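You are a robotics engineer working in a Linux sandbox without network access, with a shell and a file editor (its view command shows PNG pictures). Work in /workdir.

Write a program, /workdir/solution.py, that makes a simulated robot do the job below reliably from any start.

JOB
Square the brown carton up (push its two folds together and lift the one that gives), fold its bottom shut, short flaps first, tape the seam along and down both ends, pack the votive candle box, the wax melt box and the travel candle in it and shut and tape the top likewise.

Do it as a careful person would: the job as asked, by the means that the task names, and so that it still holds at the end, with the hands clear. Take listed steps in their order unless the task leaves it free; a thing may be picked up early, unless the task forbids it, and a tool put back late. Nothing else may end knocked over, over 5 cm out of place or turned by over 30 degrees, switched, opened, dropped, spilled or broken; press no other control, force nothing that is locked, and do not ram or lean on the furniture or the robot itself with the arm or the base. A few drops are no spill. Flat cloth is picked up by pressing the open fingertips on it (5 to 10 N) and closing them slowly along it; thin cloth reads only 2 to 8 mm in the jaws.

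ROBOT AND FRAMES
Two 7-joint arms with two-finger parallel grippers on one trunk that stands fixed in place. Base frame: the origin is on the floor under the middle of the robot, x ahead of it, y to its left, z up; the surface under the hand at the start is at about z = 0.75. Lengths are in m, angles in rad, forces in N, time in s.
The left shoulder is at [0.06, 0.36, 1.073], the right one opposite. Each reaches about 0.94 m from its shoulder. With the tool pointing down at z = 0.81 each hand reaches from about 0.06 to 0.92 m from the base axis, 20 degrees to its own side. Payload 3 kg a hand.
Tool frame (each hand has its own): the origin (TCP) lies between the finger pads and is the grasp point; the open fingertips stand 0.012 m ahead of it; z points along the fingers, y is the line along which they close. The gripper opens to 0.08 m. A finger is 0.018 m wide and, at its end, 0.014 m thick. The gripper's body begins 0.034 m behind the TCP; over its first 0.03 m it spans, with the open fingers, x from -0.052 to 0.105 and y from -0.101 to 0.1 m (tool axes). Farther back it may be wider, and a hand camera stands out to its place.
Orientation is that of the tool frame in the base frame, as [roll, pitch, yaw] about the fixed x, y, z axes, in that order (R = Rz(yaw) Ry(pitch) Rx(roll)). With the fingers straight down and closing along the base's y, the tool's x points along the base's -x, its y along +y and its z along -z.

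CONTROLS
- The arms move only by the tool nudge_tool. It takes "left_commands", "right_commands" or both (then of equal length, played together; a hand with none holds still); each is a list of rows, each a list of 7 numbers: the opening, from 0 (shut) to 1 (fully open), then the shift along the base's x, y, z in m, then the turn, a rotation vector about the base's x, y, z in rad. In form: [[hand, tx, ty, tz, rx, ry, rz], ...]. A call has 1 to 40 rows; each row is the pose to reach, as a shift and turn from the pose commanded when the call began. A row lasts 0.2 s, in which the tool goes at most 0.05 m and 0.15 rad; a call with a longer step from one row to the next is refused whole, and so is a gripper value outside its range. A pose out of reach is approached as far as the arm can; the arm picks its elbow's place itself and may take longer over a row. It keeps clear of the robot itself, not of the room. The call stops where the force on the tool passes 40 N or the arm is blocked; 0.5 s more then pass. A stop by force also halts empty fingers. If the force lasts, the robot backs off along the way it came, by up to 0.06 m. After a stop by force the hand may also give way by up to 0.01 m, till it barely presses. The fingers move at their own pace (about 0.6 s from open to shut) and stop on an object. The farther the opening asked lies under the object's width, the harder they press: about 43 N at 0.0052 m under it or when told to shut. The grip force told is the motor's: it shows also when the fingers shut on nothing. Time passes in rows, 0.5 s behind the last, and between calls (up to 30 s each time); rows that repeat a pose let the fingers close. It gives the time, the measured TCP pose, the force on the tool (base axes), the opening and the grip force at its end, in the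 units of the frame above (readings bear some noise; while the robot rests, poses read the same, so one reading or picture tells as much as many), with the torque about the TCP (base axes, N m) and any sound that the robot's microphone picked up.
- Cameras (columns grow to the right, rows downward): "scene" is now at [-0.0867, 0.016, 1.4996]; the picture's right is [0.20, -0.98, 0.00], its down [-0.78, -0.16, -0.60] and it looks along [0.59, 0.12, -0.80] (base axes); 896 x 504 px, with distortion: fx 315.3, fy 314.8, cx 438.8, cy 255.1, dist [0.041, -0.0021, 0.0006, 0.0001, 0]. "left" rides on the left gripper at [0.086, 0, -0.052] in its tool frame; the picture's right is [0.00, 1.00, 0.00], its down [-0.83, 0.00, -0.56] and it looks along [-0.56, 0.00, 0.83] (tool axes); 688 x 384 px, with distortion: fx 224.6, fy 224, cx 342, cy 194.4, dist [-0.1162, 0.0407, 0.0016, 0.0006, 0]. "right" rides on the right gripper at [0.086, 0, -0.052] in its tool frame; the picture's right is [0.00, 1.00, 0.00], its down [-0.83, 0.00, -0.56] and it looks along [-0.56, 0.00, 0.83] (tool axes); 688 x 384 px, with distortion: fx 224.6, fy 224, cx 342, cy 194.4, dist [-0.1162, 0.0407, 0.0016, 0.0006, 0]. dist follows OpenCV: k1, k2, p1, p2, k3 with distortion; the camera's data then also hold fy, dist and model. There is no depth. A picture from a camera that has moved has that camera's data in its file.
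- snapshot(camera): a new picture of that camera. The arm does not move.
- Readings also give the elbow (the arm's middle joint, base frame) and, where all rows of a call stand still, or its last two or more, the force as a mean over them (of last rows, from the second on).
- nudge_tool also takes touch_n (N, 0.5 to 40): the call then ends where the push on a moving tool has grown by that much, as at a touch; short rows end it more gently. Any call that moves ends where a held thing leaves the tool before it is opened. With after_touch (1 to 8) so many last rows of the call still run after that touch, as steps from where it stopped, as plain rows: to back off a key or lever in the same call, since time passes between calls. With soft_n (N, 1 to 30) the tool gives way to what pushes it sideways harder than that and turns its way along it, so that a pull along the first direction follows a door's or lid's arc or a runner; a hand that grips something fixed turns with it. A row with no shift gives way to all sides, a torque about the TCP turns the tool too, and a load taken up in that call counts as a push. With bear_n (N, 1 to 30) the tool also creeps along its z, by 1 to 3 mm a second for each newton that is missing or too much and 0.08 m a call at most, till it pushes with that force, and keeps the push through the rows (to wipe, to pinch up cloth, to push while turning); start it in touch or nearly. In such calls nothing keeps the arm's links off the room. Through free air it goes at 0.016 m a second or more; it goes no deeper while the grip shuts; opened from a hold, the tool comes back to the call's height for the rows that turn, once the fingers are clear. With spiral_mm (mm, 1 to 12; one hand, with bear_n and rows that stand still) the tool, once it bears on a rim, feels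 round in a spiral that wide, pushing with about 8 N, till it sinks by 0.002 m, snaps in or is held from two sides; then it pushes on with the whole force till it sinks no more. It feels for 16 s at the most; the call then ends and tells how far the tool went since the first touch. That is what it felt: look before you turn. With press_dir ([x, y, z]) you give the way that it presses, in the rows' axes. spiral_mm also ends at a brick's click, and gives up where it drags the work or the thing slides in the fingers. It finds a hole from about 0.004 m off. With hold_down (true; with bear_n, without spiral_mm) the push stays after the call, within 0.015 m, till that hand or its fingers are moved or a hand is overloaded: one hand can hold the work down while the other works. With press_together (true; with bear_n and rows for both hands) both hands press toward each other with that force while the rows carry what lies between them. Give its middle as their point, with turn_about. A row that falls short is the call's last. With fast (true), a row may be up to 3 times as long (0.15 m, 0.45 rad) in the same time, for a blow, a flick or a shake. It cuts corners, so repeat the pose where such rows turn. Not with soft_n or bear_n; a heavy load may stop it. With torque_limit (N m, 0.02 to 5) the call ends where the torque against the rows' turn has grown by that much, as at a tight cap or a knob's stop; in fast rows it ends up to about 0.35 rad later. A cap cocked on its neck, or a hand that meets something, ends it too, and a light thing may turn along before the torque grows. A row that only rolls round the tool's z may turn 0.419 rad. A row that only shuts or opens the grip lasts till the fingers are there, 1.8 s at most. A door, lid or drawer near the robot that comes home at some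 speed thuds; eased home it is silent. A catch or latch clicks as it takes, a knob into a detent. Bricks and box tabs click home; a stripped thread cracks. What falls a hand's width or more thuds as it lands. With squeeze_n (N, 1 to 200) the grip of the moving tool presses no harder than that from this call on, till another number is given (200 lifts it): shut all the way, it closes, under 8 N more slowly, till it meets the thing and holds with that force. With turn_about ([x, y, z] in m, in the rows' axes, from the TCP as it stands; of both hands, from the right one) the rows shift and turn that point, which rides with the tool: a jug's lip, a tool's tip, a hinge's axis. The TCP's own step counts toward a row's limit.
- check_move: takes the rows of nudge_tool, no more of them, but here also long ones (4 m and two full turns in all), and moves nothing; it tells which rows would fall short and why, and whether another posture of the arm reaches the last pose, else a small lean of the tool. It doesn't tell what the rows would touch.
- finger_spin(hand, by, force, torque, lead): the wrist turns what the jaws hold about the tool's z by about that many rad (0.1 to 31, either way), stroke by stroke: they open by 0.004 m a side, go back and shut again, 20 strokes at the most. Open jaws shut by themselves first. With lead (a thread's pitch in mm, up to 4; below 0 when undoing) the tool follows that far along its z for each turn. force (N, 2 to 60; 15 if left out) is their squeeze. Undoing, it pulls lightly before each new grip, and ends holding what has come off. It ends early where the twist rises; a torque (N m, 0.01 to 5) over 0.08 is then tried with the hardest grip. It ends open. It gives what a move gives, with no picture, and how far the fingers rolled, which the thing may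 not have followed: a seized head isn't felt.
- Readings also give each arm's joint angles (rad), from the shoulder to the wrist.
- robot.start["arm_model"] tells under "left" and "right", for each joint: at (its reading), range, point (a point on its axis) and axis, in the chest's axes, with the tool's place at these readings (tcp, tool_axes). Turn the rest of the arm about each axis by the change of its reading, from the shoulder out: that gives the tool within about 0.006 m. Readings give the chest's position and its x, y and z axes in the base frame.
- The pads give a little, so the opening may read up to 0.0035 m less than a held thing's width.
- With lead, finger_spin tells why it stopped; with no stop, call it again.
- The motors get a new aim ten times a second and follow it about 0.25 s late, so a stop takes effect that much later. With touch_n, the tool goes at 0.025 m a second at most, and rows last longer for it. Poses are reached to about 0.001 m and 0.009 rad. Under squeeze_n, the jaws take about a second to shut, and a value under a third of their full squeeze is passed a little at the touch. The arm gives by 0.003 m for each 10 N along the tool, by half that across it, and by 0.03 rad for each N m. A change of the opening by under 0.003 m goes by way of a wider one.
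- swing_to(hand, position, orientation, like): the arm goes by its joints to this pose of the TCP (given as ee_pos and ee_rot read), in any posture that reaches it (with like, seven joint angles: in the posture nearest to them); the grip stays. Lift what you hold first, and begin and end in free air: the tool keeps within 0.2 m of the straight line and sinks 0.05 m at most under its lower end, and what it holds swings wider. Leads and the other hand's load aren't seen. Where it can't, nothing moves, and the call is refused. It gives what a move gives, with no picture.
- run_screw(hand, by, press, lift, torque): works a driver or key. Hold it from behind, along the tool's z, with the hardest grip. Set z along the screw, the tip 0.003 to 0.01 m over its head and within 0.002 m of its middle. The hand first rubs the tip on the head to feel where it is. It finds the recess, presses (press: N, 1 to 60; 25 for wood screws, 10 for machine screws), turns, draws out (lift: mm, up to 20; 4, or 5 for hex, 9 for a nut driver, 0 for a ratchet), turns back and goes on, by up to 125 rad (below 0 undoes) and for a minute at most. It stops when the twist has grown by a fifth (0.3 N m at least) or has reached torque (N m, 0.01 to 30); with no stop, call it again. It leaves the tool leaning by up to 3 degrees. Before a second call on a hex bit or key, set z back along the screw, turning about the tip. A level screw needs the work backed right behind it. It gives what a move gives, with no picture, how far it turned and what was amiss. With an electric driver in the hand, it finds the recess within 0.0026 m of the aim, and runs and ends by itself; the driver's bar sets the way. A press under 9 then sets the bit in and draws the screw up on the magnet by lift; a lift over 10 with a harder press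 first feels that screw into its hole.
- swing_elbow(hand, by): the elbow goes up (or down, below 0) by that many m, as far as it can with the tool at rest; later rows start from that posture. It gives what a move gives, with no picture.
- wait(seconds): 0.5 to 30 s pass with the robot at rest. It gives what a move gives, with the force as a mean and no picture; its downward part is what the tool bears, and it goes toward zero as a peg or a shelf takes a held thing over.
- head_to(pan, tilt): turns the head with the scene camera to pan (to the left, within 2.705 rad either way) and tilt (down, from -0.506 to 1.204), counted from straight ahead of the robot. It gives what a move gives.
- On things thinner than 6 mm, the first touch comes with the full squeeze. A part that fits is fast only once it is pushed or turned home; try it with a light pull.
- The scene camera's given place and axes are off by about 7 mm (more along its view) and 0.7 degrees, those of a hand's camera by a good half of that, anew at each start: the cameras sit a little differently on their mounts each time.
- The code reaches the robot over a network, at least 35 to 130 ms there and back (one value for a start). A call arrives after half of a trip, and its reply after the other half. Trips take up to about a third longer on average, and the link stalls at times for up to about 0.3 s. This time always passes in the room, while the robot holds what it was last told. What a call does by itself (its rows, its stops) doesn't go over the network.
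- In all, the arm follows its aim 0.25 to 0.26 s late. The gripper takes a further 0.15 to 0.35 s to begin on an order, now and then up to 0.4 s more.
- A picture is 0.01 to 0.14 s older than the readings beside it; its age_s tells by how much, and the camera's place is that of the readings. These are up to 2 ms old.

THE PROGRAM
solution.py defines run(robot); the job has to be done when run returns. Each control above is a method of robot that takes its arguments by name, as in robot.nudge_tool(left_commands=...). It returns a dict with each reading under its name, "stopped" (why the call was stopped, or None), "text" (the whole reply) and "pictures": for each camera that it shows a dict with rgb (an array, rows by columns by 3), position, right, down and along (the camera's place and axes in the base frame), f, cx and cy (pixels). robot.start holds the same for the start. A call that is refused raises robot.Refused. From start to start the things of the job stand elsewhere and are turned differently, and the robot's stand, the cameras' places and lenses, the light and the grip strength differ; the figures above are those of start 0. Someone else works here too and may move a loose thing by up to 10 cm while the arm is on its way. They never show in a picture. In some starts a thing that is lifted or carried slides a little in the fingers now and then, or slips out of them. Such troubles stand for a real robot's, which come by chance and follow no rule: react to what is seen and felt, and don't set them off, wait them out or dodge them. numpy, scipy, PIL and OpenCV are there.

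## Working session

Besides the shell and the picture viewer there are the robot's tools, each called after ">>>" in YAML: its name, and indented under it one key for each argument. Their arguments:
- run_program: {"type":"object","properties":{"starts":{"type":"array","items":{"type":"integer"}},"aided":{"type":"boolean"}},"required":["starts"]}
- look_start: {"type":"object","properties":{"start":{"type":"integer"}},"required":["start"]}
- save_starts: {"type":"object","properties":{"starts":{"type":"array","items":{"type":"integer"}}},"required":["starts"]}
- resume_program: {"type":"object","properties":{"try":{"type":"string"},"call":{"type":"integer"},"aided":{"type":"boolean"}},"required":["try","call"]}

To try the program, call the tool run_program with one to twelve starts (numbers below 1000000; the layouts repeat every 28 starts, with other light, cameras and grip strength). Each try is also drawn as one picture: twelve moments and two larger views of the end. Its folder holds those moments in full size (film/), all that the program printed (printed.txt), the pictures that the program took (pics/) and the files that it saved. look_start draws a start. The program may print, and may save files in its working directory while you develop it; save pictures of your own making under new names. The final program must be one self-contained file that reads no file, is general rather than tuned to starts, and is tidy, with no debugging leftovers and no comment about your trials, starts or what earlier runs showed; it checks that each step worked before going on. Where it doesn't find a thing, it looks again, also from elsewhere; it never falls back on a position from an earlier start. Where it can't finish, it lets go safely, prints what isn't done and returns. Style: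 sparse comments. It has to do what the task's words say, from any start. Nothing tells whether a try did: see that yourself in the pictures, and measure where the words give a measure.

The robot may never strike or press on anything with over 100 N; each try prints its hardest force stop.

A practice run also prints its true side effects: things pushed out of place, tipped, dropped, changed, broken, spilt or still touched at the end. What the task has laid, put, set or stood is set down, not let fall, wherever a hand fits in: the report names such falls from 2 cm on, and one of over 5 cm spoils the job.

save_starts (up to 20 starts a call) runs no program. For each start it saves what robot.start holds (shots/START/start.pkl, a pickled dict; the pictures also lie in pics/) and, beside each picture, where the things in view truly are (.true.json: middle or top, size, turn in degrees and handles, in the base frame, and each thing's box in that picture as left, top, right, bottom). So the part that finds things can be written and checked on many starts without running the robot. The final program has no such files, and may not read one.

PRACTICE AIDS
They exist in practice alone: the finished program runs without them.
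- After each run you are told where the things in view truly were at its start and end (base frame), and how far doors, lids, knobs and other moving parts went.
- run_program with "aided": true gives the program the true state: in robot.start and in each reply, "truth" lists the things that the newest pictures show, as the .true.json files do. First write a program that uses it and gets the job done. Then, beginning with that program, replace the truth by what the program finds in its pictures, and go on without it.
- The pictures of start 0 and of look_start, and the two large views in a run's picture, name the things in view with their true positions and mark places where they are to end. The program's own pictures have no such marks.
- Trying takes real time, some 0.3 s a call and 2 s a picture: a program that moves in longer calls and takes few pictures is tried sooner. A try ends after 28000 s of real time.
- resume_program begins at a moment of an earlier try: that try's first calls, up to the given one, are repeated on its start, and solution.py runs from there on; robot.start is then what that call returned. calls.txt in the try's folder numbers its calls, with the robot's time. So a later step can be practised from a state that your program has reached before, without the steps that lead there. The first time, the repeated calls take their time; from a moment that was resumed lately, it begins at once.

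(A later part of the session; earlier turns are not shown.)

```bash
cd /workdir && cat src/a_geom.py src/c_rig.py
```

```text
from collections import Counter, namedtuple
from contextlib import suppress
from itertools import product

import cv2
import numpy as np
from scipy import ndimage
from scipy.spatial.distance import cdist
from scipy.spatial.transform import Rotation

DEG = np.pi / 180
EX, EY, EZ = np.eye(3)
SIDES = ('left', 'right')
OUT = {'left': 1, 'right': -1}
OTHER = {'left': 'right', 'right': 'left'}
DOWN = np.diag([-1.0, 1.0, -1.0])
TABLE = 0.75
TIP = 0.012
GIVE = 0.00033

HALF_LONG, HALF_WIDE, TALL, FLAP, CARD, FOLD = 0.1015, 0.072, 0.096, 0.0705, 0.004, 0.17
RIM = {'inverted': 0.167, 'upright': 0.098}
TIPPED = {'tube': 'inverted', 'inverted': 'side', 'side': 'upright'}
GUN_MIDDLE, GUN_NOSE, ROLLER = 0.029, 0.176, 0.0125

# One way to do a move: the hand, its poses and opening, what tells it from other ways, balls for its load, and clouds to shun.
Way = namedtuple('Way', 'side poses opening style load shun', defaults=(None, (), ()))
# How the carton stands, where, and the angles of its upper flaps (left, right, far, near) in degrees: 0 upright, 90 shut.
Sight = namedtuple('Sight', 'stance frame flaps', defaults=((0, 0, 0, 0),))


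class Failed(Exception):
    pass


class Unreachable(Failed):
    pass


def vec(*values):
    return np.array(values, float)


def unit(v):
    return np.asarray(v, float) / np.linalg.norm(v)


def cross(a, b):
    return a[..., [1, 2, 0]] * b[..., [2, 0, 1]] - a[..., [2, 0, 1]] * b[..., [1, 2, 0]]


def turn(axis, angle=1.0):
    return cv2.Rodrigues(np.asarray(axis, float) * angle)[0]


def rotvec(R):
    sine = (R[..., [2, 0, 1], [1, 2, 0]] - R[..., [1, 2, 0], [2, 0, 1]]) / 2
    size, cosine = np.linalg.norm(sine, axis=-1), (np.trace(R, axis1=-2, axis2=-1) - 1) / 2
    if R.ndim == 2 and cosine < -0.99:
        return Rotation.from_matrix(R).as_rotvec()
    return sine * (np.arctan2(size, cosine) / (size + 1e-12))[..., None]


def wrap(angle, period=2 * np.pi):
    return (angle + period / 2) % period - period / 2


def aim(z, x):
    z = unit(z)
    x = unit(x - z * (z @ x))
    return np.column_stack([x, cross(z, x), z])


def leaning(toward, lean, camera=1):
    """Fingers down, the wrist leant toward a level direction; camera=1 puts the camera on that side."""
    toward = np.asarray(toward, float)
    return aim(-EZ * np.cos(lean) - toward * np.sin(lean), camera * (toward * np.cos(lean) - EZ * np.sin(lean)))


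def placed(point, R, local=(0, 0, TIP)):
    """The tool pose that brings a point of the tool frame to a point of the room."""
    return np.asarray(point, float) - R @ np.asarray(local, float), R


def raised(pose, by):
    return (pose[0] + EZ * by,) + tuple(pose[1:])


def between(a, b, share):
    return a[0] + (b[0] - a[0]) * share, turn(rotvec(b[1] @ a[1].T), share) @ a[1]


def steps(a, b, step, angle):
    far = max(np.linalg.norm(b[0] - a[0]) / step, np.linalg.norm(rotvec(b[1] @ a[1].T)) / angle)
    return max(1, int(np.ceil(far - 1e-6)))


def dense(poses, step=0.04, angle=0.15):
    path = [poses[0][:2]]
    for a, b in zip(poses, poses[1:]):
        n = steps(a, b, step, angle)
        path += [between(a, b, (i + 1) / n) for i in range(n)]
    return path


def both(half):
    return -half, half


def arc(a, b, step=6):
    return np.linspace(a, b, int(abs(b - a) / step) + 2)


class Frame:
    """A place on the table with a heading."""

    def __init__(self, x, y, yaw):
        self.o, self.yaw, self.R = vec(x, y, TABLE), yaw, turn(EZ, yaw)
        self.x, self.y = self.R[:, 0], self.R[:, 1]

    def at(self, x=0.0, y=0.0, z=0.0):
        return self.o + self.R @ vec(x, y, z)

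    def local(self, points):
        return (np.asarray(points) - self.o) @ self.R

    def moved(self, x=0.0, y=0.0, yaw=0.0):
        return Frame(*self.at(x, y)[:2], self.yaw + yaw)

    def toward(self, other, share):
        return Frame(*(self.o + (other.o - self.o) * share)[:2], self.yaw + wrap(other.yaw - self.yaw) * share)

    def facing(self, yaw, period=np.pi):
        return Frame(*self.o[:2], yaw + wrap(self.yaw - yaw, period))

    def off(self, other, lever=0.1):
        return np.linalg.norm(self.o - other.o) + lever * abs(wrap(self.yaw - other.yaw))

    def __repr__(self):  # DEV
        return f'({self.o[0]:.4f}, {self.o[1]:.4f}, {self.yaw / DEG:.1f})'  # DEV


HOME = Frame(0, 0, 0)


class Block:
    """An obstacle: a box in a frame, whose depth may taper toward its top."""

    def __init__(self, frame, x, y, z, taper=0.0):
        self.frame, self.taper = frame, taper
        low, high = np.array([x, y, z], float).T
        self.middle, self.half = (low + high) / 2, (high - low) / 2

    def distance(self, points):
        p = self.frame.local(points.reshape(-1, 3))
        x, y, z = (np.abs(p[:, k] - self.middle[k]) - self.half[k] for k in range(3))
        if self.taper:
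            x = (x + self.taper * p[:, 2]) / np.hypot(1, self.taper)
        outside = np.sqrt(np.maximum(x, 0) ** 2 + np.maximum(y, 0) ** 2 + np.maximum(z, 0) ** 2)
        return (outside + np.minimum(np.maximum(np.maximum(x, y), z), 0)).reshape(points.shape[:-1])


class Cloud:
    """An obstacle made of balls."""

    def __init__(self, at, radius):
        self.at, self.radius = at.reshape(-1, 3), np.broadcast_to(radius, at.shape[:-1]).ravel()

    def distance(self, points):
        return (cdist(points.reshape(-1, 3), self.at) - self.radius).min(1).reshape(points.shape[:-1])


class Rig:
    """Both arms: keeps the commanded poses, picks postures and keeps clear of the room."""

    def __init__(self, robot):
        self.robot, self.now = robot, dict(robot.start)
        chest = np.array(self.now['chest position'], float)
        self.arm = {s: Arm(s, self.now['arm_model'][s], chest) for s in SIDES}
        self.aimed = {s: self.pose(s) for s in SIDES}
        self.grip = {s: min(1.0, self.width(s) / 0.08) for s in SIDES}
        self.load, self.planned = dict.fromkeys(SIDES, ()), dict.fromkeys(SIDES, ())
        self.room, self.heard = {}, ''

    def pose(self, side):
        return np.array(self.now[side + '_ee_pos']), Rotation.from_euler('xyz', self.now[side + '_ee_rot']).as_matrix()

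    def force(self, side):
        return np.array(self.now[side + '_contact_force'])

    def torque(self, side):
        return np.array(self.now[side + '_torque'])

    def width(self, side):
        return self.now[side + '_grip_width']

    def holds(self, side):
        return self.grip[side] < 0.05 and self.width(side) > 0.012 and 'left the tool' not in str(self.now['stopped'])

    def joints(self, side):
        return np.array(self.now[side + '_joint angles'])

    def shifted(self, side, by):
        return self.aimed[side][0] + by, self.aimed[side][1]

    def read(self, reply):
        self.now.update(reply)
        self.heard += ' '.join(line for line in reply['text'].split('\n') if line.startswith('heard'))

    def wait(self, seconds=0.5):
        self.read(self.robot.wait(seconds=seconds))

    def move(self, paths, step=0.045, angle=0.14, **options):
        """Plays waypoints (position, rotation[, opening]) of one or both hands together; tells if it was stopped."""
        last, grip, rows = dict(self.aimed), dict(self.grip), {s: [] for s in paths}
        for k in range(max(map(len, paths.values()))):
            goal = {s: path[min(k, len(path) - 1)] for s, path in paths.items()}
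            n = max(steps(last[s], goal[s], step, angle) for s in paths)
            for s in paths:
                grip[s] = goal[s][2] if len(goal[s]) > 2 else grip[s]
                rows[s] += [(*between(last[s], goal[s], (i + 1) / n), grip[s]) for i in range(n)]
                last[s] = goal[s][:2]
        audit(self, rows)  # DEV
        most = 40
        most = FINE[0] or most  # DEV
        for first in range(0, len(next(iter(rows.values()))), most):
            part = {s: rows[s][first:first + most] for s in paths}
            commands = {s + '_commands': [[float(g), *map(float, p - self.aimed[s][0]), *map(float, rotvec(R @ self.aimed[s][1].T))]
                                          for p, R, g in part[s]] for s in paths}
            self.read(self.robot.nudge_tool(**commands, **options))
            stopped = bool(self.now['stopped']) or 'out of reach' in self.now['text']
            for s in paths:
                self.aimed[s], self.grip[s] = part[s][-1][:2], part[s][-1][2]
                stopped |= steps(self.pose(s), self.aimed[s], 0.025, 0.15) > 1
            trace(self, paths, stopped, options)  # DEV
            if stopped:
                self.aimed.update({s: self.pose(s) for s in paths})
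                return True
        return False

    def go(self, paths, step=0.045, angle=0.14):
        if self.move(paths, step, angle):
            raise Failed(self.now['stopped'] or 'a hand fell short of its place')

    def set_grip(self, side, opening):
        self.move({side: [(*self.aimed[side], opening)]})

    def bear(self, ways, force, most, give=GIVE, rest=0.0):
        """Moves hands on, each its way, till they press with a force; tells how far each went."""
        gone = dict.fromkeys(ways, 0.0)
        for _ in range(14):
            missing = {s: force + (self.force(s) - rest) @ way for s, way in ways.items()}
            if max(missing.values()) < 0.2 * force:
                return gone
            if max(gone.values()) >= most:
                break
            by = {s: np.clip(missing[s] * give * (1.5 if missing[s] > 0.8 * force else 1), 0, 0.004) for s in ways}
            self.go({s: [self.shifted(s, ways[s] * by[s])] for s in ways})
            gone = {s: gone[s] + by[s] for s in ways}
        raise Failed('a hand met nothing to press on')

    def standing(self, side):
        return Way(side, [self.aimed[side]], self.grip[side], None, self.load[side])

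    def body(self, way, q):
        return self.arm[way.side].body(q, [finger_balls(way.opening), *way.load])

    def gaps(self, way, tracks, ignore=()):
        """The least clearance of the links and of the hand, for each track."""
        at, radius = self.body(way, tracks)
        gap, links, hand = np.full(at.shape[:-1], 1.0), len(LINKS), len(LINKS) + len(HAND)
        gap[..., :hand] = at[..., :hand, 2] - TABLE
        for name, blocks in self.room.items():
            for block in blocks * (name not in ignore):
                gap = np.minimum(gap, block.distance(at))
        gap = (gap - radius).min(1)
        return np.array([gap[:, :links].min(1), gap[:, links:].min(1)])

    def apart(self, way, tracks):
        """How near the arm comes to the other one, as that stands, on each track."""
        other = OTHER[way.side]
        at, radius = self.body(way, tracks)
        return (Cloud(*self.body(self.standing(other), self.joints(other))).distance(at) - radius).min((-2, -1))

    def rate(self, way, q, ignore=(), slack=(0, 0)):
        """Rates start postures for a way: 1 is ample, under 0 impossible."""
        tracks, short = self.arm[way.side].follow(q, dense(way.poses))
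        limit, agility = self.arm[way.side].ease(tracks)
        links, hand = self.gaps(way, tracks, ignore)
        marks = np.array([(limit - 0.06) / 0.25, (agility - 0.05) / 0.15, (links + slack[0]) / 0.04,
                          0.3 + (hand + slack[1]) / 0.015, 2 - short / 0.001, 1.5 - 0.45 * np.abs(tracks[..., 2]).max(1)])
        mark = np.minimum(marks, 1).min(0) + 0.03 * np.minimum(marks[:3], 3).sum(0) * (marks.min(0) > 0)
        spacing = np.ones(len(q))  # DEV
        for cloud in way.shun:
            spacing = (cloud.distance(self.body(way, tracks[:, ::-2])[0][..., :len(LINKS), :]) - LINKS[:, 4]).min((1, 2))
            mark *= np.clip(0.45 + spacing / 0.05, 0.15, 1)
        self.marks = np.vstack([marks, spacing * 100])  # DEV
        return mark, tracks

    def best(self, way, ignore=()):
        q = self.arm[way.side].postures(way.poses[0], self.joints(way.side))
        if not len(q):
            return np.array([-9.0]), None
        marks, tracks = self.rate(way, q, ignore)
        order = np.argsort(-marks + 0.02 * abs(marks.max()) * np.abs(q - self.joints(way.side)).sum(1))
        self.marks = self.marks[:, order]  # DEV
        return marks[order], tracks[order]

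    def choose(self, ways, ignore=('carton',), enough=0.8):
        """The first of the ways that is ample, else the best, with its mark."""
        best = -9.0, ways[0]
        blocks = [block for name, blocks in self.room.items() if name not in ignore for block in blocks]
        for way in ways:
            hopes = 0.4 + clearance(hand_balls(way.poses, finger_balls(way.opening), *way.load), blocks) / 0.015
            if hopes > max(best[0], -0.5):
                mark = self.best(way, ignore)[0][0]
                best = (mark, way) if mark > best[0] + 0.05 else best
            if best[0] > enough:
                break
        return best

    def enter(self, ways, ignore=('carton',), beside=False):
        """Chooses among the ways and brings the hand to its beginning. The other hand makes room, unless this one is to work beside it."""
        if beside:
            ways = [way._replace(shun=way.shun + self.planned[OTHER[way.side]]) for way in ways]
        way = self.choose(ways, ignore)[1]
        side, (marks, tracks) = way.side, self.best(way, ignore)
        note_mark(self, side, marks)  # DEV
        if marks[0] < 0:
            raise Unreachable(f'the {side} hand cannot reach its place')
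        tracks = tracks[marks >= 0.75 * marks[0]][:8]

        def arrives():
            return self.glide(way, ignore, marks[0], beside) or self.swing_over(way, tracks)

        if not ((beside or self.apart(way, tracks[0]) > 0.025) and arrives()):
            if beside or not (self.make_room(OTHER[side], Cloud(*self.body(way, tracks[0, ::3]))) and arrives()):
                raise Unreachable(f'there is no clear way for the {side} arm')
        self.planned[side] = (Cloud(*self.body(way, self.arm[side].follow(self.joints(side)[None], dense(way.poses, 0.06, 0.3))[0])),)
        return way

    def enter_both(self, left, right):
        way = self.choose(right)[1]
        return self.enter([other._replace(shun=other.shun or (hand_cloud(way.poses),)) for other in left]), self.enter([way], beside=True)

    def make_room(self, side, cloud):
        self.planned[OTHER[side]], self.room['move'] = (cloud,), [cloud]
        way = self.choose([self.standing(side)._replace(poses=[(vec(x, OUT[side] * y, z), leaning(OUT[side] * EY, 10 * DEG))])
                           for y, z in ((0.38, 1.12), (0.5, 1.15), (0.28, 1.2), (0.42, 1.3), (0.62, 1.2)) for x in (0.42, 0.3, 0.55, 0.15)], ())[1]
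        del self.room['move']
        return self.enter([way], (), beside=True)

    def leeway(self, way, *postures):
        """By how much links and hand may come nearer to the room than usual, as they do at the ends of a way."""
        return np.maximum(0, 0.012 - self.gaps(way, np.array(postures)[None])[:, 0])

    def glide(self, way, ignore, wanted, beside):
        """Goes to the beginning of a way in straight lines, if that ends in a good posture."""
        side, here, goal, now = way.side, self.aimed[way.side], way.poses[0][:2], self.joints(way.side)
        top = max(here[0][2], goal[0][2])
        for route in [[goal]] + [[raised(here, z - here[0][2]), raised(goal, z - goal[0][2]), goal] for z in top + vec(0, 0.08, 0.16)]:
            transit = way._replace(poses=[here] + route, load=self.load[side], shun=())
            track = self.arm[side].follow(now[None], dense(transit.poses))[0]
            slack, spacing = self.leeway(transit, now, track[0, -1]), self.apart(transit, track[0, :, None])
            if (self.rate(transit, now[None], slack=slack)[0][0] > 0 and (self.gaps(transit, track)[:, 0] + slack).min() > 0.008
                    and spacing.min() > min(0.02, spacing[0] - 0.003, max(0.0, spacing[-1] - 0.003))):
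                mark, onward = self.rate(way, track[:, -1], ignore)
                if mark[0] > 0.85 * min(1, wanted) and (beside or self.apart(way, onward[0]) > 0.02):
                    self.go({side: [(*pose, way.opening) for pose in route]}, *(0.022, 0.08) * bool(self.load[side]))
                    return True
        return False

    def swing_over(self, way, tracks):
        """Goes to the beginning of a way by the joints, straight or through one posture between, from and to free air."""
        side, here, goal, now = way.side, self.aimed[way.side], way.poses[0][:2], self.joints(way.side)
        transit, rng = way._replace(load=self.load[side], shun=()), np.random.default_rng(0)
        slack, (low, high) = self.leeway(transit, now, tracks[0, 0]), self.arm[side].limits.T

        def lifted(q, pose):
            for by in (0, 0.1, 0.2):
                mark, track = self.rate(transit._replace(poses=[pose, raised(pose, by)]), q[None], slack=slack)
                if not by or (mark[0] > 0 and self.apart(transit, track[0]) > -0.003):
                    yield by, track[0, -1]

        for detours, count in ((0, 8), (60, 3)):
            for first in tracks[:count, 0]:
                for (up, a), (down, b) in sorted(product(lifted(now, here), lifted(first, goal)), key=lambda pair: pair[0][0] + pair[1][0]):
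                    vias = (a + b) / 2 + rng.normal(0, 1, (detours + 1, 7)) * np.linspace(0, 0.7, detours + 1)[:, None]
                    vias = np.clip(vias, low + 0.1, high - 0.1)
                    swings = np.concatenate([np.linspace(a, vias, 14), np.linspace(vias, b, 14)]).transpose(1, 0, 2)
                    upward = self.arm[side].forward(swings.reshape(-1, 7))[1][:, 2, 2].reshape(len(vias), -1).max(1)
                    clear = np.flatnonzero((np.min([*self.gaps(transit, swings), self.apart(transit, swings)], 0) > 0.015)
                                           & ((upward < 0.25) | (not self.load[side])))
                    if len(clear):
                        if up or way.opening != self.grip[side]:
                            self.go({side: [(*raised(here, up), way.opening)]})
                        if clear[0]:
                            self.swing(side, vias[clear[0]])
                        self.swing(side, b, raised(goal, down))
                        self.go({side: [goal]})
                        return True
        return False

    def swing(self, side, like, pose=None, halvings=3):
        """Swings to a posture; in parts, if the tool would stray from the straight line."""
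        p, R = self.arm[side].forward(np.linspace(self.joints(side), like, 12))[:2]
        pose = pose or (p[-1], R[-1])
        if not halvings or (np.abs(p - np.linspace(p[0], p[-1], 12)).max() < 0.12 and p[:, 2].min() > min(p[0, 2], p[-1, 2]) - 0.03):
            try:
                self.read(self.robot.swing_to(hand=side, position=pose[0].tolist(), like=like.tolist(),
                                              orientation=Rotation.from_matrix(pose[1]).as_euler('xyz').tolist()))
                self.aimed[side] = self.pose(side)
                note_swing(self, side, like)  # DEV
                if self.now['stopped']:
                    raise Failed('a swing was stopped')
                return
            except self.robot.Refused:
                print('  swing refused', halvings)  # DEV
                if not halvings:
                    raise Unreachable(f'the {side} arm cannot swing to its place')
        self.swing(side, (self.joints(side) + like) / 2, None, halvings - 1)
        self.swing(side, like, pose, halvings - 1)
```

```bash
cd /workdir && cat src/f_moves.py src/z_dev.py
```

```text
def look_ways(f, side):
    return [Way(side, [(f.at(x, OUT[side] * out, height), leaning(OUT[side] * f.y, lean * DEG))], 1.0)
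            for x, out, height, lean in ((-0.03, 0.15, 0.33, 10), (0.02, 0.13, 0.35, 10), (-0.08, 0.2, 0.33, 15), (0.02, 0.09, 0.37, 10))]


def drag_ways(route, side, point):
    """A fingertip presses on a point of the flat carton and takes it along a route of frames."""
    def path(azimuths, lean, camera):
        turns = [leaning(turn(EZ, OUT[side] * azimuth * DEG) @ EX, lean * DEG, camera) for azimuth in np.linspace(*azimuths, len(route))]
        poses = [placed(f.at(*point, 2 * CARD), R, (-0.009 * camera * (lean > 0), 0, TIP)) for f, R in zip(route, turns)]
        return [raised(poses[0], 0.09)] + poses + [raised(poses[-1], 0.09)]
    hands = [((180, 180), 0, 1), ((100, 100), 0, 1), ((140, 140), 12, 1), ((135, 135), 25, -1), ((135, 135), 40, -1), ((180, 180), 30, -1)]
    return [Way(side, path(*hand), 0.0) for hand in hands]


class Squaring:
    """Poses at the two folds of the flat carton: the left hand backs one, the right hand lifts the other."""

    def __init__(self, f):
        self.f, self.gives, self.long, self.pushed = f, -FOLD - 0.002, 0.204, dict.fromkeys(SIDES, 0.0)

    def left(self, y, z, lean=5 * DEG):
        return self.f.at(0, y, z), leaning(self.f.y, lean)

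    def right(self, y, z):
        return placed(self.f.at(0, y, z), turn(self.f.x, 5 * DEG) @ self.f.R @ DOWN, (0, -0.04, TIP))

    def beside(self, side, gap):
        return self.left(FOLD + 0.012 + gap, 0.0145) if side == 'left' else self.right(-FOLD - 0.002 - gap, 0.0095)

    def opening(self, side, angle, lean=5):
        a, push = angle * DEG, np.interp(angle, [15, 25, 45], [1, 0.7, 0.3]) * self.pushed[side]
        stays = self.gives + self.long + 0.14 * np.cos(min(a, np.pi / 4)) - 0.04 * min(angle, 45) / 45
        if side == 'left':
            lean = np.interp(angle, [45, 65], [5, lean]) * DEG
            out, up = turn(EZ, lean)[:2, :2] @ (0.046, 0.034) + (0, 0.016)  # the corner of the hand's body, which meets the rising wall
            off = max(0.009 + 0.004 * np.sin(a), out - up / np.tan(a) + 0.004 / np.sin(a))
            return self.left(stays + off - push, 0.0137 + 0.009 * np.sin(lean) + 0.002 * min(1, angle / 20), lean)
        under = np.interp(angle, [2, 60, 78], [0.004, 0.006, 0.011])
        return self.right(stays - self.long - 0.14 * np.cos(a) - 0.004 * np.sin(a) + push, 0.008 + 0.14 * np.sin(a) - under)

    def ways(self, side):
        def path(angles, lean):
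            poses = [self.beside(side, 0.008)] + [self.opening(side, a, lean) for a in angles]
            return [raised(poses[0], 0.1)] + poses + [raised(poses[-1], 0.1)]
        if side == 'right':
            return [Way(side, path((2, 25, 45, 65, 85, 110, 138), 0), 1.0)]
        return [Way(side, path((2, 25, 45, 65, 85), lean), 0.7, lean, (), (hand_cloud([self.opening('right', 85)]),)) for lean in (5, 15)]

    def tube(self):
        return self.f.moved(0, self.gives + self.long / 2 + 0.14 * np.cos(np.pi / 4) - 0.04)


class Tipping:
    """Both hands clasp the carton and carry it through a quarter turn about the line between them."""

    KINDS = {  # half width, outline in x and z and the clasped point (from the walls' middle), the hands' first pitch, the turn
        'tube': (0.1035, both(0.1185), both(0.074), (0, 0.025), -32, 90),
        'inverted': (0.074, both(0.1035), (-0.1185, 0.05), (0.02, 0.01), 55, -90),
        'side': (0.074, (-0.05, 0.1185), both(0.1035), (0.022, 0.045), 62, -90)}

    def __init__(self, stance, start, end):
        self.start, self.end = start, end
        self.half, xs, zs, self.grab, self.pitch, self.by = self.KINDS[stance]
        self.corners = box(xs, (0,), zs)

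    def pose(self, side, style, share, gap=0.0, lift=0.0):
        f = self.start.toward(self.end, np.clip(2 * share - 0.5, 0, 1))
        angle, out = self.by * share * DEG, OUT[side] * f.y
        height = -(self.corners @ turn(EY, angle).T)[:, 2].min()
        point = f.at(*(turn(EY, angle) @ vec(self.grab[0], 0, self.grab[1]))) + EZ * (height + lift) + out * (self.half + gap)
        return placed(point, turn(f.y, style[0] * DEG + angle) @ leaning(out, style[1] * DEG, -1), (0.009, 0, TIP))

    def carry(self, side, style, gap=0.0):
        return [self.pose(side, style, share, gap, 0.012) for share in np.linspace(0, 1, 11)]

    def ways(self, side):
        def path(style):
            return ([self.pose(side, style, 0, 0.03, 0.09), self.pose(side, style, 0, 0.012)] + self.carry(side, style)
                    + [self.pose(side, style, 1, 0.012), self.pose(side, style, 1, 0.03, 0.09)])

        def camera_clear(pitch, lean):
            crossing = self.grab + vec(np.sin(pitch * DEG), np.cos(pitch * DEG)) * 0.064 / np.cos(lean * DEG)
            return (crossing > self.corners.max(0)[::2] - 0.006).any()

        styles = [(self.pitch + more, lean) for lean in (52, 44, 60) for more in (0, -12, 12, -24)]
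        return [Way(side, path(style), 0.6, style) for style in styles if camera_clear(*style)]


def pinch_ways(carton, end, rim):
    """A hand pinches one of the upright long flaps and carries the carton by it; a quarter turn may go either way round."""
    def path(start, edge, flip):
        def pose(f, z):
            return placed(f.at(0, edge * HALF_WIDE, rim + FLAP + z), f.R @ turn(EZ, flip) @ DOWN)
        carry = [pose(start.toward(end, share), -0.011) for share in np.linspace(0, 1, 7)]
        return [pose(start, 0.03), pose(start, -0.025)] + carry + [pose(end, -0.025), pose(end, 0.03)]
    starts = [f for f in (carton.moved(yaw=np.pi), carton) if abs(wrap(f.yaw - end.yaw)) < 2]
    return [Way(side, path(start, edge, flip), 0.5) for side in SIDES[::-1] for edge in (-1, 1) for flip in (0, np.pi) for start in starts]


class Flap:
    """One of the upper flaps; angles are in degrees, 0 upright and 90 shut."""

    def __init__(self, f, rim, out, across):
        """out points from the carton's middle to the hinge; across is the place along it, as x and y."""
        long = abs(out @ f.y) > 0.5
        self.out, self.hinge = out, f.at(*across, rim - CARD * (not long)) + out * (HALF_WIDE if long else HALF_LONG)

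    def along(self, angle):
        return EZ * np.cos(angle * DEG) - self.out * np.sin(angle * DEG)

    def edge(self, angle, force):
        """Where a fingertip is sent to press down on the free edge with a force."""
        return self.hinge + self.along(angle) * (FLAP + 0.001) + EZ * (CARD / 2 * abs(np.sin(angle * DEG)) - force * GIVE)

    def face(self, angle, R, gap=0.0, side=1, r=0.048):
        """The fingertips on the outer (1) or inner (-1) face; they roll from corner to corner, so that nothing slips."""
        normal = side * self.along(angle - 90)
        corner = -0.009 * np.sign(R[:, 0] @ normal)
        r -= corner * side * np.sign(R[:, 0] @ self.out)
        return placed(self.hinge + self.along(angle) * r + normal * (CARD / 2 + gap), R, (corner, 0, TIP))


class Folding:
    """Poses for shutting the upper flaps. Pressing on their edges keeps the force on the light carton downward."""

    def __init__(self, f, rim, angles=(0, 0, 0, 0)):
        self.f, self.rim, self.start = f, rim, dict(zip(('left', 'right', 1, -1), angles))

    def short(self, side, end, angle, force=None):
        force = np.interp(angle, [15, 40, 90], [9, 6, 4]) if force is None else force
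        flap, beyond = Flap(self.f, self.rim, end * self.f.x, (0, OUT[side] * 0.028)), 0.018 * np.tan(max(0, angle - 90) * DEG)
        return placed(flap.edge(angle, force) + flap.out * 0.004 + EZ * beyond, leaning(OUT[side] * self.f.y, 0))

    def short_ways(self):
        def path(side):
            return [pose for end in (1, -1) for pose in (raised(self.short(side, end, 0), 0.035), self.short(side, end, 0),
                                                         self.short(side, end, 100), raised(self.short(side, end, 60), 0.05))]
        return [Way(side, path(side), 0.0) for side in SIDES]

    def hold(self, lean, lift=0.0):
        at = self.f.at(0, 0.04 - 0.06 * np.tan(lean * DEG), self.rim - 0.005 + lift)
        return placed(at, leaning(self.f.y, lean * DEG), (0.009 * (lean > 0), 0, TIP))

    def hold_ways(self):
        return [Way('left', [self.hold(lean, 0.1), self.hold(lean)], 1.0, lean) for lean in (0, 10, 18)]

    def right(self, angle, force=None):
        force = np.interp(angle, [15, 45, 90], [11, 7, 16]) if force is None else force
        edge = Flap(self.f, self.rim, -self.f.y, (0.045, 0)).edge(angle, force)
        return placed(edge, leaning(-self.f.y, np.interp(angle, [0, 45], [22, 32]) * DEG))

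    def right_face(self, angle, gap=0.0):
        return Flap(self.f, self.rim, -self.f.y, (0.045, 0)).face(angle, leaning(-self.f.y, 35 * DEG), gap, r=0.05)

    def right_ways(self):
        first = self.right(self.start['right'])
        left = hand_cloud(self.left_ways()[0].poses[2:4])
        return [Way('right', [raised(first, 0.035), first, self.right(45), self.right_face(90)], 0.5, None, (), (left,))]

    def left(self, style, angle, force=None):
        force = np.interp(angle, [15, 45, 90], [12, 7, 9]) if force is None else force
        edge = Flap(self.f, self.rim, self.f.y, (style[2], 0)).edge(angle, force) + self.f.y * np.interp(angle, [0, 30, 60, 85], [0.004, 0.0055, 0.0055, 0.001])
        return placed(edge, leaning(turn(EZ, style[0] * DEG) @ self.f.x, style[1] * DEG), (0.009, 0, TIP))

    def left_ways(self):
        def path(style):
            poses = [self.left(style, angle) for angle in (self.start['left'], 45, 90)]
            return [raised(poses[0], 0.035)] + poses + [raised(poses[-1], 0.04)]
        return [Way('left', path(style), 0.0, style) for style in ((135, 30, -0.06), (120, 30, -0.06), (135, 20, -0.055), (112, 25, -0.06))]

    def pin(self, lift=0.0):
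        return placed(self.f.at(0.03, 0.06, self.rim + CARD / 2 + lift), leaning(self.f.y, 45 * DEG), (0.009, 0, TIP))

    def pin_ways(self):
        return [Way('left', [self.pin(0.04), self.pin()], 0.9)]

    def wing(self, side, angle, face, gap=0.0):
        out = OUT[side] * self.f.y
        return Flap(self.f, self.rim, out, (0, 0)).face(angle, leaning(out, (35 if face > 0 else 20) * DEG), gap, face)

    def spread_ways(self, side):
        return [Way(side, [raised(self.wing(side, 0, -1, 0.01), 0.05)] + [self.wing(side, a, -1) for a in (0, -45, -95)], 0.0)]

    def raise_ways(self, side):
        outside = self.wing(side, -55, 1, 0.02)
        return [Way(side, [raised(outside, 0.08), outside, self.wing(side, -25, 1), self.wing(side, 16, 1)], 0.0)]


def from_window(table, point):
    """The shift that brings a hand at a point out from under the window's sill."""
    return -table.y * np.clip(0.205 + table.local(point)[1], 0, 0.12)


class Carrying:
    """Poses for one of the goods. A shallow grip lets it hang low in the carton, where the hand's body does not fit."""

    PACKED = {'votive candle box': (0.04, 0.009), 'wax melt box': (0.04, 0.049), 'travel candle': (-0.042, 0.009)}  # along, and what is under it
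    DEEPEST = 0.053

    def __init__(self, name, table):
        self.name, self.table = name, table
        self.long, self.wide, self.tall = GOODS[name][1]

    def grip(self, f, flip=0.0, lean=0.0, roll=0.0):
        depth = min(0.017 + 0.009 * abs(np.sin(lean * DEG)), self.tall - 0.008)
        return placed(f.at(0, 0, self.tall - depth), f.R @ turn(EZ, flip) @ turn(EY, lean * DEG) @ turn(EX, roll * DEG) @ DOWN)

    def visit(self, f, style, height):
        """From a height down to the grip; near the window the hand comes in under the sill."""
        take, away = self.grip(f, *style), from_window(self.table, f.o)
        return [(take[0] + away + EZ * height, take[1]), (take[0] + away + EZ * 0.05, take[1]), raised(take, 0.04), take]

    def styles(self, f, leans):
        flips = sorted(np.arange(8) * np.pi / 4 if self.long == self.wide else (0, np.pi), key=lambda flip: abs(wrap(f.yaw + flip)))
        rolls = (0, 7, -7) if self.long != self.wide and self.table.local(f.o)[1] > -0.16 else (0,)
        return [(side, opening, (flip, lean, roll)) for lean in leans for roll in rolls for opening in (1.0, (self.wide + 0.011) / 0.08)
                for side in SIDES[::1 if f.o[1] > 0 else -1] for flip in flips]

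    def setting(self, f, style, height):
        return self.visit(f, style[:2], height)

    def packing(self, carton):
        """The hand's body goes across the carton, between the short flaps, with its camera toward the middle."""
        x, floor = self.PACKED[self.name]
        low = self.grip(Frame(*carton.at(x)[:2], carton.yaw + np.pi * (x < 0)))
        return [raised(low, 0.2), raised(low, max(floor, TABLE + self.DEEPEST + TIP - low[0][2]))]

    def ways(self, start, height, leans, onward):
        return [Way(side, self.visit(start, style, 0.1) + self.visit(start, style, height)[2::-1] + onward(style), opening, style)
                for side, opening, style in self.styles(start, leans)]

    def moving_ways(self, start, end, height):
        return self.ways(start, height, (0, -15, 20, 32, 44), lambda style: self.setting(end, style, height))

    def packing_ways(self, start, carton):
        return self.ways(start, 0.2, (0,), lambda style: self.packing(carton))


def gun_grip(f, tilt=0.0):
    """The hand on the gun, which may be tilted up about its nose."""
    R = f.R @ turn(EY, tilt * DEG)
    return f.at(GUN_NOSE) + R @ vec(-GUN_NOSE, 0, GUN_MIDDLE), R @ DOWN


def gun_lift(f):
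    """The nose stays on the table till the gun is so steep that its weight no longer turns it in a weak grip."""
    return [gun_grip(f, tilt) for tilt in arc(0, 33)] + [raised(gun_grip(f, 33), 0.04)]


def gun_ways(f, onward=()):
    """Ways to take the gun; with onward ways, in a posture from which the arm gets to them without a swing."""
    poses = [raised(gun_grip(f), 0.13)] + gun_lift(f)[::7]
    return [Way('right', poses + [raised(poses[-1], 0.16)] + way.poses, 0.7) for way in onward] or [Way('right', poses, 0.7)]


class Taping:
    """Poses of the hand for the gun's roller: up the far end, along the seam and down the near end."""

    TAIL, TOP, CUT = 0.052, 85, 64
    END = HALF_LONG + 0.006 + ROLLER

    def __init__(self, f, rim, held=(0, 0)):
        """held tells how the gun has slid between the pads: toward the fingertips, and round."""
        self.f, self.top, self.held = f, rim + CARD / 2, held
        self.low = self.top - self.TAIL

    def pose(self, x, z, pitch):
        G = self.f.R @ turn(EY, pitch * DEG) @ turn(EX, np.pi / 2)
        return self.f.at(x, 0, z) + G @ vec(-0.164, 0.031, self.held[0]), G @ turn(EY, self.held[1]) @ DOWN

    def cutting(self, pitch):
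        """The gun tilted at the near end, so that its blade comes to the wall in the roller's stead."""
        blade = 0.024 * np.sin(pitch * DEG) - 0.0075 * np.cos(pitch * DEG)
        return -self.END - max(0, blade - ROLLER), self.low, pitch

    def ways(self):
        def path(far, near):
            end, top = self.END, self.top + ROLLER
            return [self.pose(end + 0.012, top + 0.04, far), self.pose(end + 0.012, self.low, far), self.pose(end, top, far),
                    self.pose(0.02, top, self.TOP), self.pose(-end, top, near + 4), self.pose(-end, self.low, near),
                    self.pose(*self.cutting(self.CUT)), self.pose(-end - 0.02, top + 0.04, self.CUT)]
        return [Way('right', path(*style), 0.0, style, [GUN_BALLS]) for style in ((98, 38), (91, 38), (91, 43))]


def closing_moves(f):
    """The ways for each move that shuts the carton at a frame, the tightest first."""
    low, high = (Folding(f, rim) for rim in sorted(RIM.values()))
    moves = [Taping(f, folding.rim).ways() for folding in (low, high)]
    moves += [[way._replace(poses=way.poses[:5]) for way in Tipping('inverted', f, f).ways(side)] for side in SIDES]
    for folding in (low, high):
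        moves += [folding.left_ways(), folding.pin_ways(), folding.short_ways(), folding.hold_ways(), folding.right_ways()]
    return moves + [ways(side) for ways in (low.spread_ways, low.raise_ways) for side in SIDES]


def turning_moves(site, f):
    """The ways for each move that takes the carton from the work site, turns it over at a frame and brings it back."""
    moves = [tipping.ways(side) for tipping in (Tipping('side', f, f), Tipping('inverted', site, f)) for side in SIDES]
    return moves + [pinch_ways(f.moved(yaw=np.pi / 2), site, RIM['inverted'])] + [pinch_ways(f, site, RIM['upright'])] * (f is not site)


np.set_printoptions(precision=4, suppress=True, linewidth=170, legacy='1.25')
import json, pickle
FINE = [0]
def trace(rig, paths, stopped, options):
    if FINE[0]:
        fr = __import__('sys')._getframe(1)
        while fr.f_code.co_name in ('move', 'go', 'set_grip', 'swing'): fr = fr.f_back
        state(rig, f'  {fr.f_code.co_name}:{fr.f_lineno} r{rig.heard.count("rip")} w{rig.width("right") * 1000:.1f} ' + ' '.join(s[0] + str((1000 * JOB[0].eyes.carton.local(rig.pose(s)[0])).round().astype(int)) for s in paths))
    extra = [l[:150] for l in rig.now['text'].split('\n') if l and l.split(':')[0].split('_')[0] not in ('t', 'left', 'right', 'chest position', 'chest axes', 'head pan, tilt', 'stops so far') and 'so far' not in l and 'joints allow' not in l and not l.startswith('stopped') and 'rip' not in l.replace('grip', '')]
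    if extra: print('  TEXT', round(rig.now['t']), extra)
    if stopped and not ('touch_n' in options and 'changed' in str(rig.now['stopped'])):
        print('  STOP', round(rig.now['t'], 1), str(rig.now['stopped'])[:110], [(s, rig.pose(s)[0] - rig.aimed[s][0]) for s in paths])
def note_mark(rig, side, marks):
    if marks[0] < 0.4: print(f'  LOW {rig.now["t"]:.0f} {side} {marks[0]:.2f}', rig.marks[:, 0].round(1) if marks[0] > -9 else '')
def note_swing(rig, side, like):
    d = np.abs(rig.joints(side) - like).max()
    if d > 0.2 or rig.now['stopped']: print('  SWING', side, d.round(2), rig.now['stopped'] or '')
    trace(rig, {}, False, {})
def T(rig): return {t['name']: t for t in rig.now.get('truth', [])}
def state(rig, tag=''):
    o = []
    for n, t in T(rig).items():
        if 'flap' in n: w = n.split(); o.append(f"{w[3][0].upper()}{w[2][0] if w[2] != 'back' else 'k'}{t['now']:.0f}")
        elif 'wall' in n and ('left' in n or 'right' in n): o.append(f"sq{t['now']:.0f}")
    F = lambda v: ','.join(f'{x:.0f}' for x in v + 0.0).replace('-0', '0')
    o = [x for x in o if not (x[0] in 'TB' and abs(float(x[2:])) < 3)]
    if sum(x[0] == 'B' and abs(float(x[2:]) - 90) < 2 for x in o) >= 3: o = [x for x in o if not (x[0] == 'B' and abs(float(x[2:]) - 90) < 2)] + ['B=']
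    print(round(rig.now['t']), tag, 'L', F(rig.force('left')), 'R', F(rig.force('right')), ' '.join(sorted(set(o))))
def audit(rig, rows):
    tr = {}; W = {s: rig.standing(s) for s in SIDES}
    for s in SIDES:
        if s not in rows: tr[s] = rig.joints(s)[None]; continue
        W[s] = W[s]._replace(opening=rows[s][-1][2])
        t, short = rig.arm[s].follow(rig.joints(s)[None], [r[:2] for r in rows[s]]); tr[s] = t[0]
        lim, ag = rig.arm[s].ease(t); who = __import__('sys')._getframe(2); names = [who.f_locals.get('name'), who.f_back.f_locals.get('name'), who.f_back.f_back.f_locals.get('name')]
        bad = [f'{n} {g:.3f}' for n in rig.room if n not in ['carton', 'tape gun'] + names for g in [rig.gaps(W[s], t, [k for k in rig.room if k != n]).min()] if g < -0.002]
        if lim[0] < 0.05 or ag[0] < 0.05 or bad: print(f'  AUDIT {rig.now["t"]:.0f} {s} limit {lim[0]:.2f} agility {ag[0]:.2f}', bad)
    (a, ra), (b, rb) = (rig.body(W[s], tr[s]) for s in SIDES)
    D = np.linalg.norm(a[..., :, None, :] - b[..., None, :, :], axis=-1) - ra[:, None] - rb
    if D.min() < -0.001: print(f'  AUDIT {rig.now["t"]:.0f} apart {D.min():.3f}', np.unravel_index(D.argmin(), D.shape)[1:])
VERBOSE = False
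def note_site(f, cost, worst, chosen, rig):
    if VERBOSE: print(f'    {f} cost {cost:.2f} worst {worst:.2f} n {len(chosen)}', chosen[-1].side if chosen else '')
def explain(rig, ways, ignore):
    o = []
    for w in ways:
        b = hand_balls(w.poses, finger_balls(w.opening), *w.load)
        g = min((clearance(b, bl), n) for n, bl in rig.room.items() if n not in ignore)
        if g[0] < -0.003: o.append(f'{g[1][:4]}{g[0] * 1000:.0f}'); continue
        m, tr = rig.best(w, ignore)
        if m[0] <= -9: o.append('--'); continue
        k = rig.marks[:6, 0].argmin(); c = 'LAKHSN'[k]
        if k == 0: L = rig.arm[w.side].limits; c = 'q' + str(1 + np.minimum(tr[0] - L[:, 0], L[:, 1] - tr[0]).min(0).argmin())
        o.append(f'{max(m[0], -0.9):.1f}{c}')
    return ' '.join(o)
SEEN = {}
def note_snap(rig, reply):
    if SEEN.get('t') != rig.now['t']: SEEN.clear(); SEEN['t'] = rig.now['t']
    SEEN.update({t['name']: t for t in reply.get('truth', [])})
def _err(a, b, period): return f'{1000 * (a.o - b.o)[0]:.0f},{1000 * (a.o - b.o)[1]:.0f},{wrap(a.yaw - b.yaw, period) / DEG:.1f}'
FITS = []
def note_fit(name, fit, mark=None): FITS.append(f'{name[:4]} n{fit.count} a{fit.agree:.2f} f{fit.found:.2f}' + (f' m{mark:.2f}' if mark else ''))
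def _fits():
    s = '; '.join(FITS[-3:]); FITS.clear(); return s
def note_thing(rig, name, f):
    t = SEEN.get('red tape gun' if name == 'tape gun' else name) if SEEN.get('t') == rig.now['t'] else None; e = ''
    if t: e = _err(f, Frame(*t['handles'][0][:2], t['yaw'] * DEG).moved(0.066) if name == 'tape gun' else Frame(*t['centre'][:2], t['yaw'] * DEG), np.pi if name != 'travel candle' else 1e-6)
    if FITS or e: print(f'{rig.now["t"]:.0f} SEE {name[:4]} {f} err {e} [{_fits()}]')
def note_box(rig, stance, f, values):
    W = [SEEN.get('brown carton' + k) for k in ('', ' back wall', ' left wall', ' right wall')]; e = ''
    if stance == 'flat':
        if W[1] and W[2]:
            C, B = np.array(W[1]['pivot'])[:2], np.array(W[2]['pivot'])[:2]; d = unit(C - B)
            e = _err(f, Frame(*(C - d * 0.17 + B + d * 0.03) / 2, np.arctan2(d[1], d[0]) + np.pi / 2), 2 * np.pi)
    else:
        P = [(np.array(a['centre']), np.array(b['centre'])) for a, b in (W[:2], W[2:]) if a and b]
        if P:
            d = max((b - a for a, b in P), key=lambda d: np.hypot(*d[:2]) * (1 + 9 * (np.linalg.norm(d) > 0.17)))
            e = _err(f, Frame(*((P[0][0] + P[0][1]) / 2)[:2], np.arctan2(d[1], d[0])), np.pi / 2)
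    rig.now['truth'] = [t for t in SEEN.values() if isinstance(t, dict)]
    print(f'{rig.now["t"]:.0f} SEE {stance} {f} err {e} v', *np.round(np.array(values)[:5] / DEG).astype(int), f'[{_fits()}]', flaps(rig))
def note_room(eyes):
    print('table', eyes.table, 'leaflets', eyes.leaflets, 'clutter', [(*corners_of(b)[:, :2].min(0).round(2), *corners_of(b)[:, :2].max(0).round(2)) for b in eyes.rig.room['clutter']])
    print('mounts', *[(c.mount * 1000).round().astype(int) for c in eyes.cameras.values()])
def note_end(job):
    import traceback; print('  RETRY', round(job.rig.now['t']), *[f'{f.name}:{f.lineno}' for f in traceback.extract_tb(__import__('sys').exc_info()[2])][1:], _fits())
    job.eyes.look()
def flaps(rig):
    o = []
    for n, t in T(rig).items():
        if 'flap' in n: w = n.split(); o.append(f"{w[3][0].upper()}{w[2][0] if w[2] != 'back' else 'k'}{t['now']:.0f}")
        elif 'wall' in n and ('left' in n or 'right' in n): o.append(f"sq{t['now']:.0f}")
    o = [x for x in o if not (x[0] in 'TB' and abs(float(x[2:])) < 3)]
    if sum(x[0] == 'B' and abs(float(x[2:]) - 90) < 2 for x in o) >= 3: o = [x for x in o if not (x[0] == 'B' and abs(float(x[2:]) - 90) < 2)] + ['B=']
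    return ' '.join(sorted(set(o)))
def state(rig, tag=''):
    F = lambda v: ','.join(f'{x:.0f}' for x in v + 0.0).replace('-0', '0')
    print(round(rig.now['t']), tag, 'L', F(rig.force('left')), 'R', F(rig.force('right')), flaps(rig))
class Counted:
    def __init__(s, robot, n=0): s._r, s.n = robot, n
    def __getattr__(s, k):
        v = getattr(s._r, k)
        if k in ('start', 'Refused'): return v
        def call(**a):
            s.n += 1
            return v(**a)
        return call
def _freeze(o, memo):
    if type(o).__name__ in ('Job', 'Rig', 'Eyes', 'Planner', 'Arm', 'Frame', 'Block', 'Camera', 'Folding', 'Cloud'):
        if id(o) not in memo:
            memo[id(o)] = r = {'__class': type(o).__name__}
            r.update({k: _freeze(v, memo) for k, v in vars(o).items() if k not in ('robot', 'models', 'views', 'pictures')})
        return memo[id(o)]
    if isinstance(o, Counter): return o
    if isinstance(o, Sight): return {'__sight': _freeze(tuple(o), memo)}
    if isinstance(o, dict): return {k: _freeze(v, memo) for k, v in o.items() if k != 'pictures'}
    if isinstance(o, (list, tuple)): return (list if isinstance(o, list) else tuple)(_freeze(v, memo) for v in o)
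    return o
def _thaw(o, memo):
    if isinstance(o, dict) and '__class' in o:
        if id(o) not in memo:
            memo[id(o)] = r = object.__new__(globals()[o['__class']])
            vars(r).update({k: _thaw(v, memo) for k, v in o.items() if k != '__class'})
        return memo[id(o)]
    if isinstance(o, Counter): return o
    if isinstance(o, dict) and '__sight' in o: return Sight(*_thaw(o['__sight'], memo))
    if isinstance(o, dict): return {k: _thaw(v, memo) for k, v in o.items()}
    if isinstance(o, (list, tuple)): return type(o)(_thaw(v, memo) for v in o)
    return o
class Enough(BaseException): pass
LAST = []
def checkpoint(job, name):
    n = getattr(job.rig.robot, 'n', -1); JOB[:] = [job]
    job.count = getattr(job, 'count', -1) + 1; tag = f'{job.count}{name}'
    print(f'== {tag} call {n} t {job.rig.now["t"]:.0f}')
    job.count -= 1; pickle.dump((n, _freeze(job, {})), open(f'ck_{tag}.pkl', 'wb')); job.count += 1
    if LAST and LAST[0] == name:
        LAST.pop(0)
        if not LAST: raise Enough
def restore(data, robot):
    n, frozen = pickle.loads(data); job = _thaw(frozen, {})
    job.rig.robot = Counted(robot, n); fresh = Eyes(job.rig); job.eyes.models, job.eyes.views = fresh.models, []
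    if 'left_ee_pos' in robot.start and 'resumed' in globals():
        off = {k: np.linalg.norm(np.subtract(robot.start[k + '_ee_pos'], job.rig.now[k + '_ee_pos'])) for k in SIDES}
        job.rig.now.update({k: v for k, v in robot.start.items() if k in job.rig.now})
        for k in SIDES:
            if off[k] > 0.0015: _print('REPLAY OFF', k, off[k].round(4)); job.rig.aimed[k] = job.rig.pose(k)
    for k, v in vars(fresh).items(): vars(job.eyes).setdefault(k, v)
    return job
_print = print; LOG = []
def guarded(job, work):
    global print
    log = open('log.txt', 'w')
    def print(*a):
        LOG.append(' '.join(map(str, a))); _print(*a, file=log, flush=True)
    try: work()
    except Enough: pass
    LAST.clear(); checkpoint(job, 'end')
    _print(*[l[:140] for l in LOG if l.startswith(('  TEXT', '  STOP', '  AUDIT', 'Trouble')) and 'snap' not in l][:8], 'UNDONE ' + ', '.join(job.undone()) if job.undone() else 'DONE', sep='\n')
def run(robot):
    job = Job(Counted(robot)); guarded(job, job.work)
JOB = []
def drift(rig):
    t = T(rig); W = [t.get('brown carton' + k) for k in ('', ' back wall', ' left wall', ' right wall')]
    P = [(np.array(a['centre']), np.array(b['centre'])) for a, b in (W[:2], W[2:]) if a and b]
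    if not P or not JOB or JOB[0].eyes.carton is None: return ''
    d = max((b - a for a, b in P), key=lambda d: np.hypot(*d[:2]) * (1 + 9 * (np.linalg.norm(d) > 0.17)))
    return '@' + _err(Frame(*((P[0][0] + P[0][1]) / 2)[:2], np.arctan2(d[1], d[0])), JOB[0].eyes.carton, np.pi / 2)
def state(rig, tag=''):
    F = lambda v: ','.join(f'{x:.0f}' for x in v + 0.0).replace('-0', '0')
    print(round(rig.now['t']), tag, 'L', F(rig.force('left')), 'R', F(rig.force('right')), flaps(rig), drift(rig))
def inspect(job):
    """Pictures of both end walls."""
    rig, (stance, f, _) = job.rig, job.eyes.sight
    for end in (1, -1):
        ways = [Way(s, [(f.at(end * x, 0, RIM[stance] + z), leaning(turn(EZ, a * DEG) @ f.x * end, 0))], 1.0) for x, z in ((0.13, 0.07), (0.11, 0.12)) for a in (0, 30, -30, 60, -60) for s in ('right', 'left')]
        job.eyes.look(rig.enter(ways, ()).side)
```

```bash
cd /workdir && ls runs | tail -20 && ls exp && cat runs/063_start9/log.txt | tail -70 && ls runs/063_start9/pics | tail
```

```text
053_start30
053_start32
053_start33
053_start34
053_start39
053_start42
053_start8
053_start9
054_start9
055_start32
056_start30
057_start30
057_start33
057_start9
058_start9
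059_start9
060_start33
061_start9
062_start9
063_start9
a.py
b.py
c.py
d.py
e.py
e1.py
e10.py
e11.py
e2.py
e3.py
e4.py
e5.py
e6.py
e7.py
e8.py
e9.py
ops.py
ops2.py
resume.py
x.py
  vacant 0.001
222 held L 0,0,5 R 0,-1,0 Bl53 Br53 sq87 @-1,1,0.1
233 right 45 L 1,0,3 R 2,-1,6 Bl53 Br53 sq87 @-1,1,0.1
244 right shut L 0,1,1 R 2,0,7 Bl53 Br53 sq87 @-1,1,0.1
256 left 62 L -2,-2,6 R 1,2,7 Bl53 Br53 sq87 @-1,1,0.1
263 seam held L 0,0,15 R 0,1,0 Bl53 Br53 sq87 @-1,1,0.1
    (0.4766, 0.1014, -0.7) [0.0007 0.0012 0.0199] [ 1. 90. 90. 90. 90.]
    (0.4745, 0.1025, 0.6) [0.0033 0.0008 0.0142] [-0. 45. 45. 50. 50.]
    (0.4745, 0.1025, 0.6) [0.0033 0.0008 0.0142] [-0. -1. 45. 50. 50.]
263 SEE inverted (0.4766, 0.1014, -0.7) err  v 1 90 90 90 90 [shut n66 a0.80 f0.34; shut n69 a0.82 f0.40; shut n69 a0.82 f0.40] 
272 SEE tape (0.4328, -0.2321, 5.3) err  [tape n224 a0.97 f0.95]
  held [ 3.6 -0.5 -3.4] [1.3 0.5] 68 0.92
285 gun 0.0221 19.5 L -2,1,15 R 0,0,-4  
  held [ 4.3 -1.2 -2.4] [-0.8  0.4] 64 0.72
  held [ 1.2 -1.7 -3.6] [-0.1 -0.2] 71 0.88
tap 0.004 0.008 T3.4 w0.1 r0 
   0.014 T3.0 w0.2 r0 
   0.028 T2.5 w0.2 r0 
   0.04 T2.6 w0.2 r0 
tap 0.012 0.009 T3.5 w0.2 r0 
   0.014 T2.9 w0.3 r0 
   0.028 T2.6 w0.3 r0 
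   0.04 T3.2 w0.3 r0 
tap 0.028 0.011 T3.2 w0.1 r0 
   0.014 T2.7 w0.2 r0 
   0.028 T2.7 w0.2 r0 
   0.04 T2.5 w0.2 r0 
deep 0.012 T3.7 w0.7 r0 
deep 0.018 T3.8 w0.9 r0 
deep 0.024 T4.0 w1.9 r0 
deep 0.03 T4.3 w2.7 r0 
   0.014 T4.0 w2.7 r0 
   0.028 T4.1 w2.7 r1 
   0.04 T4.0 w2.7 r2 
== 10end call 178 t 330
166_right.json
166_right.png
167_scene.json
167_scene.png
172_right.json
172_right.png
177_right.json
177_right.png
179_right.json
179_right.png
```

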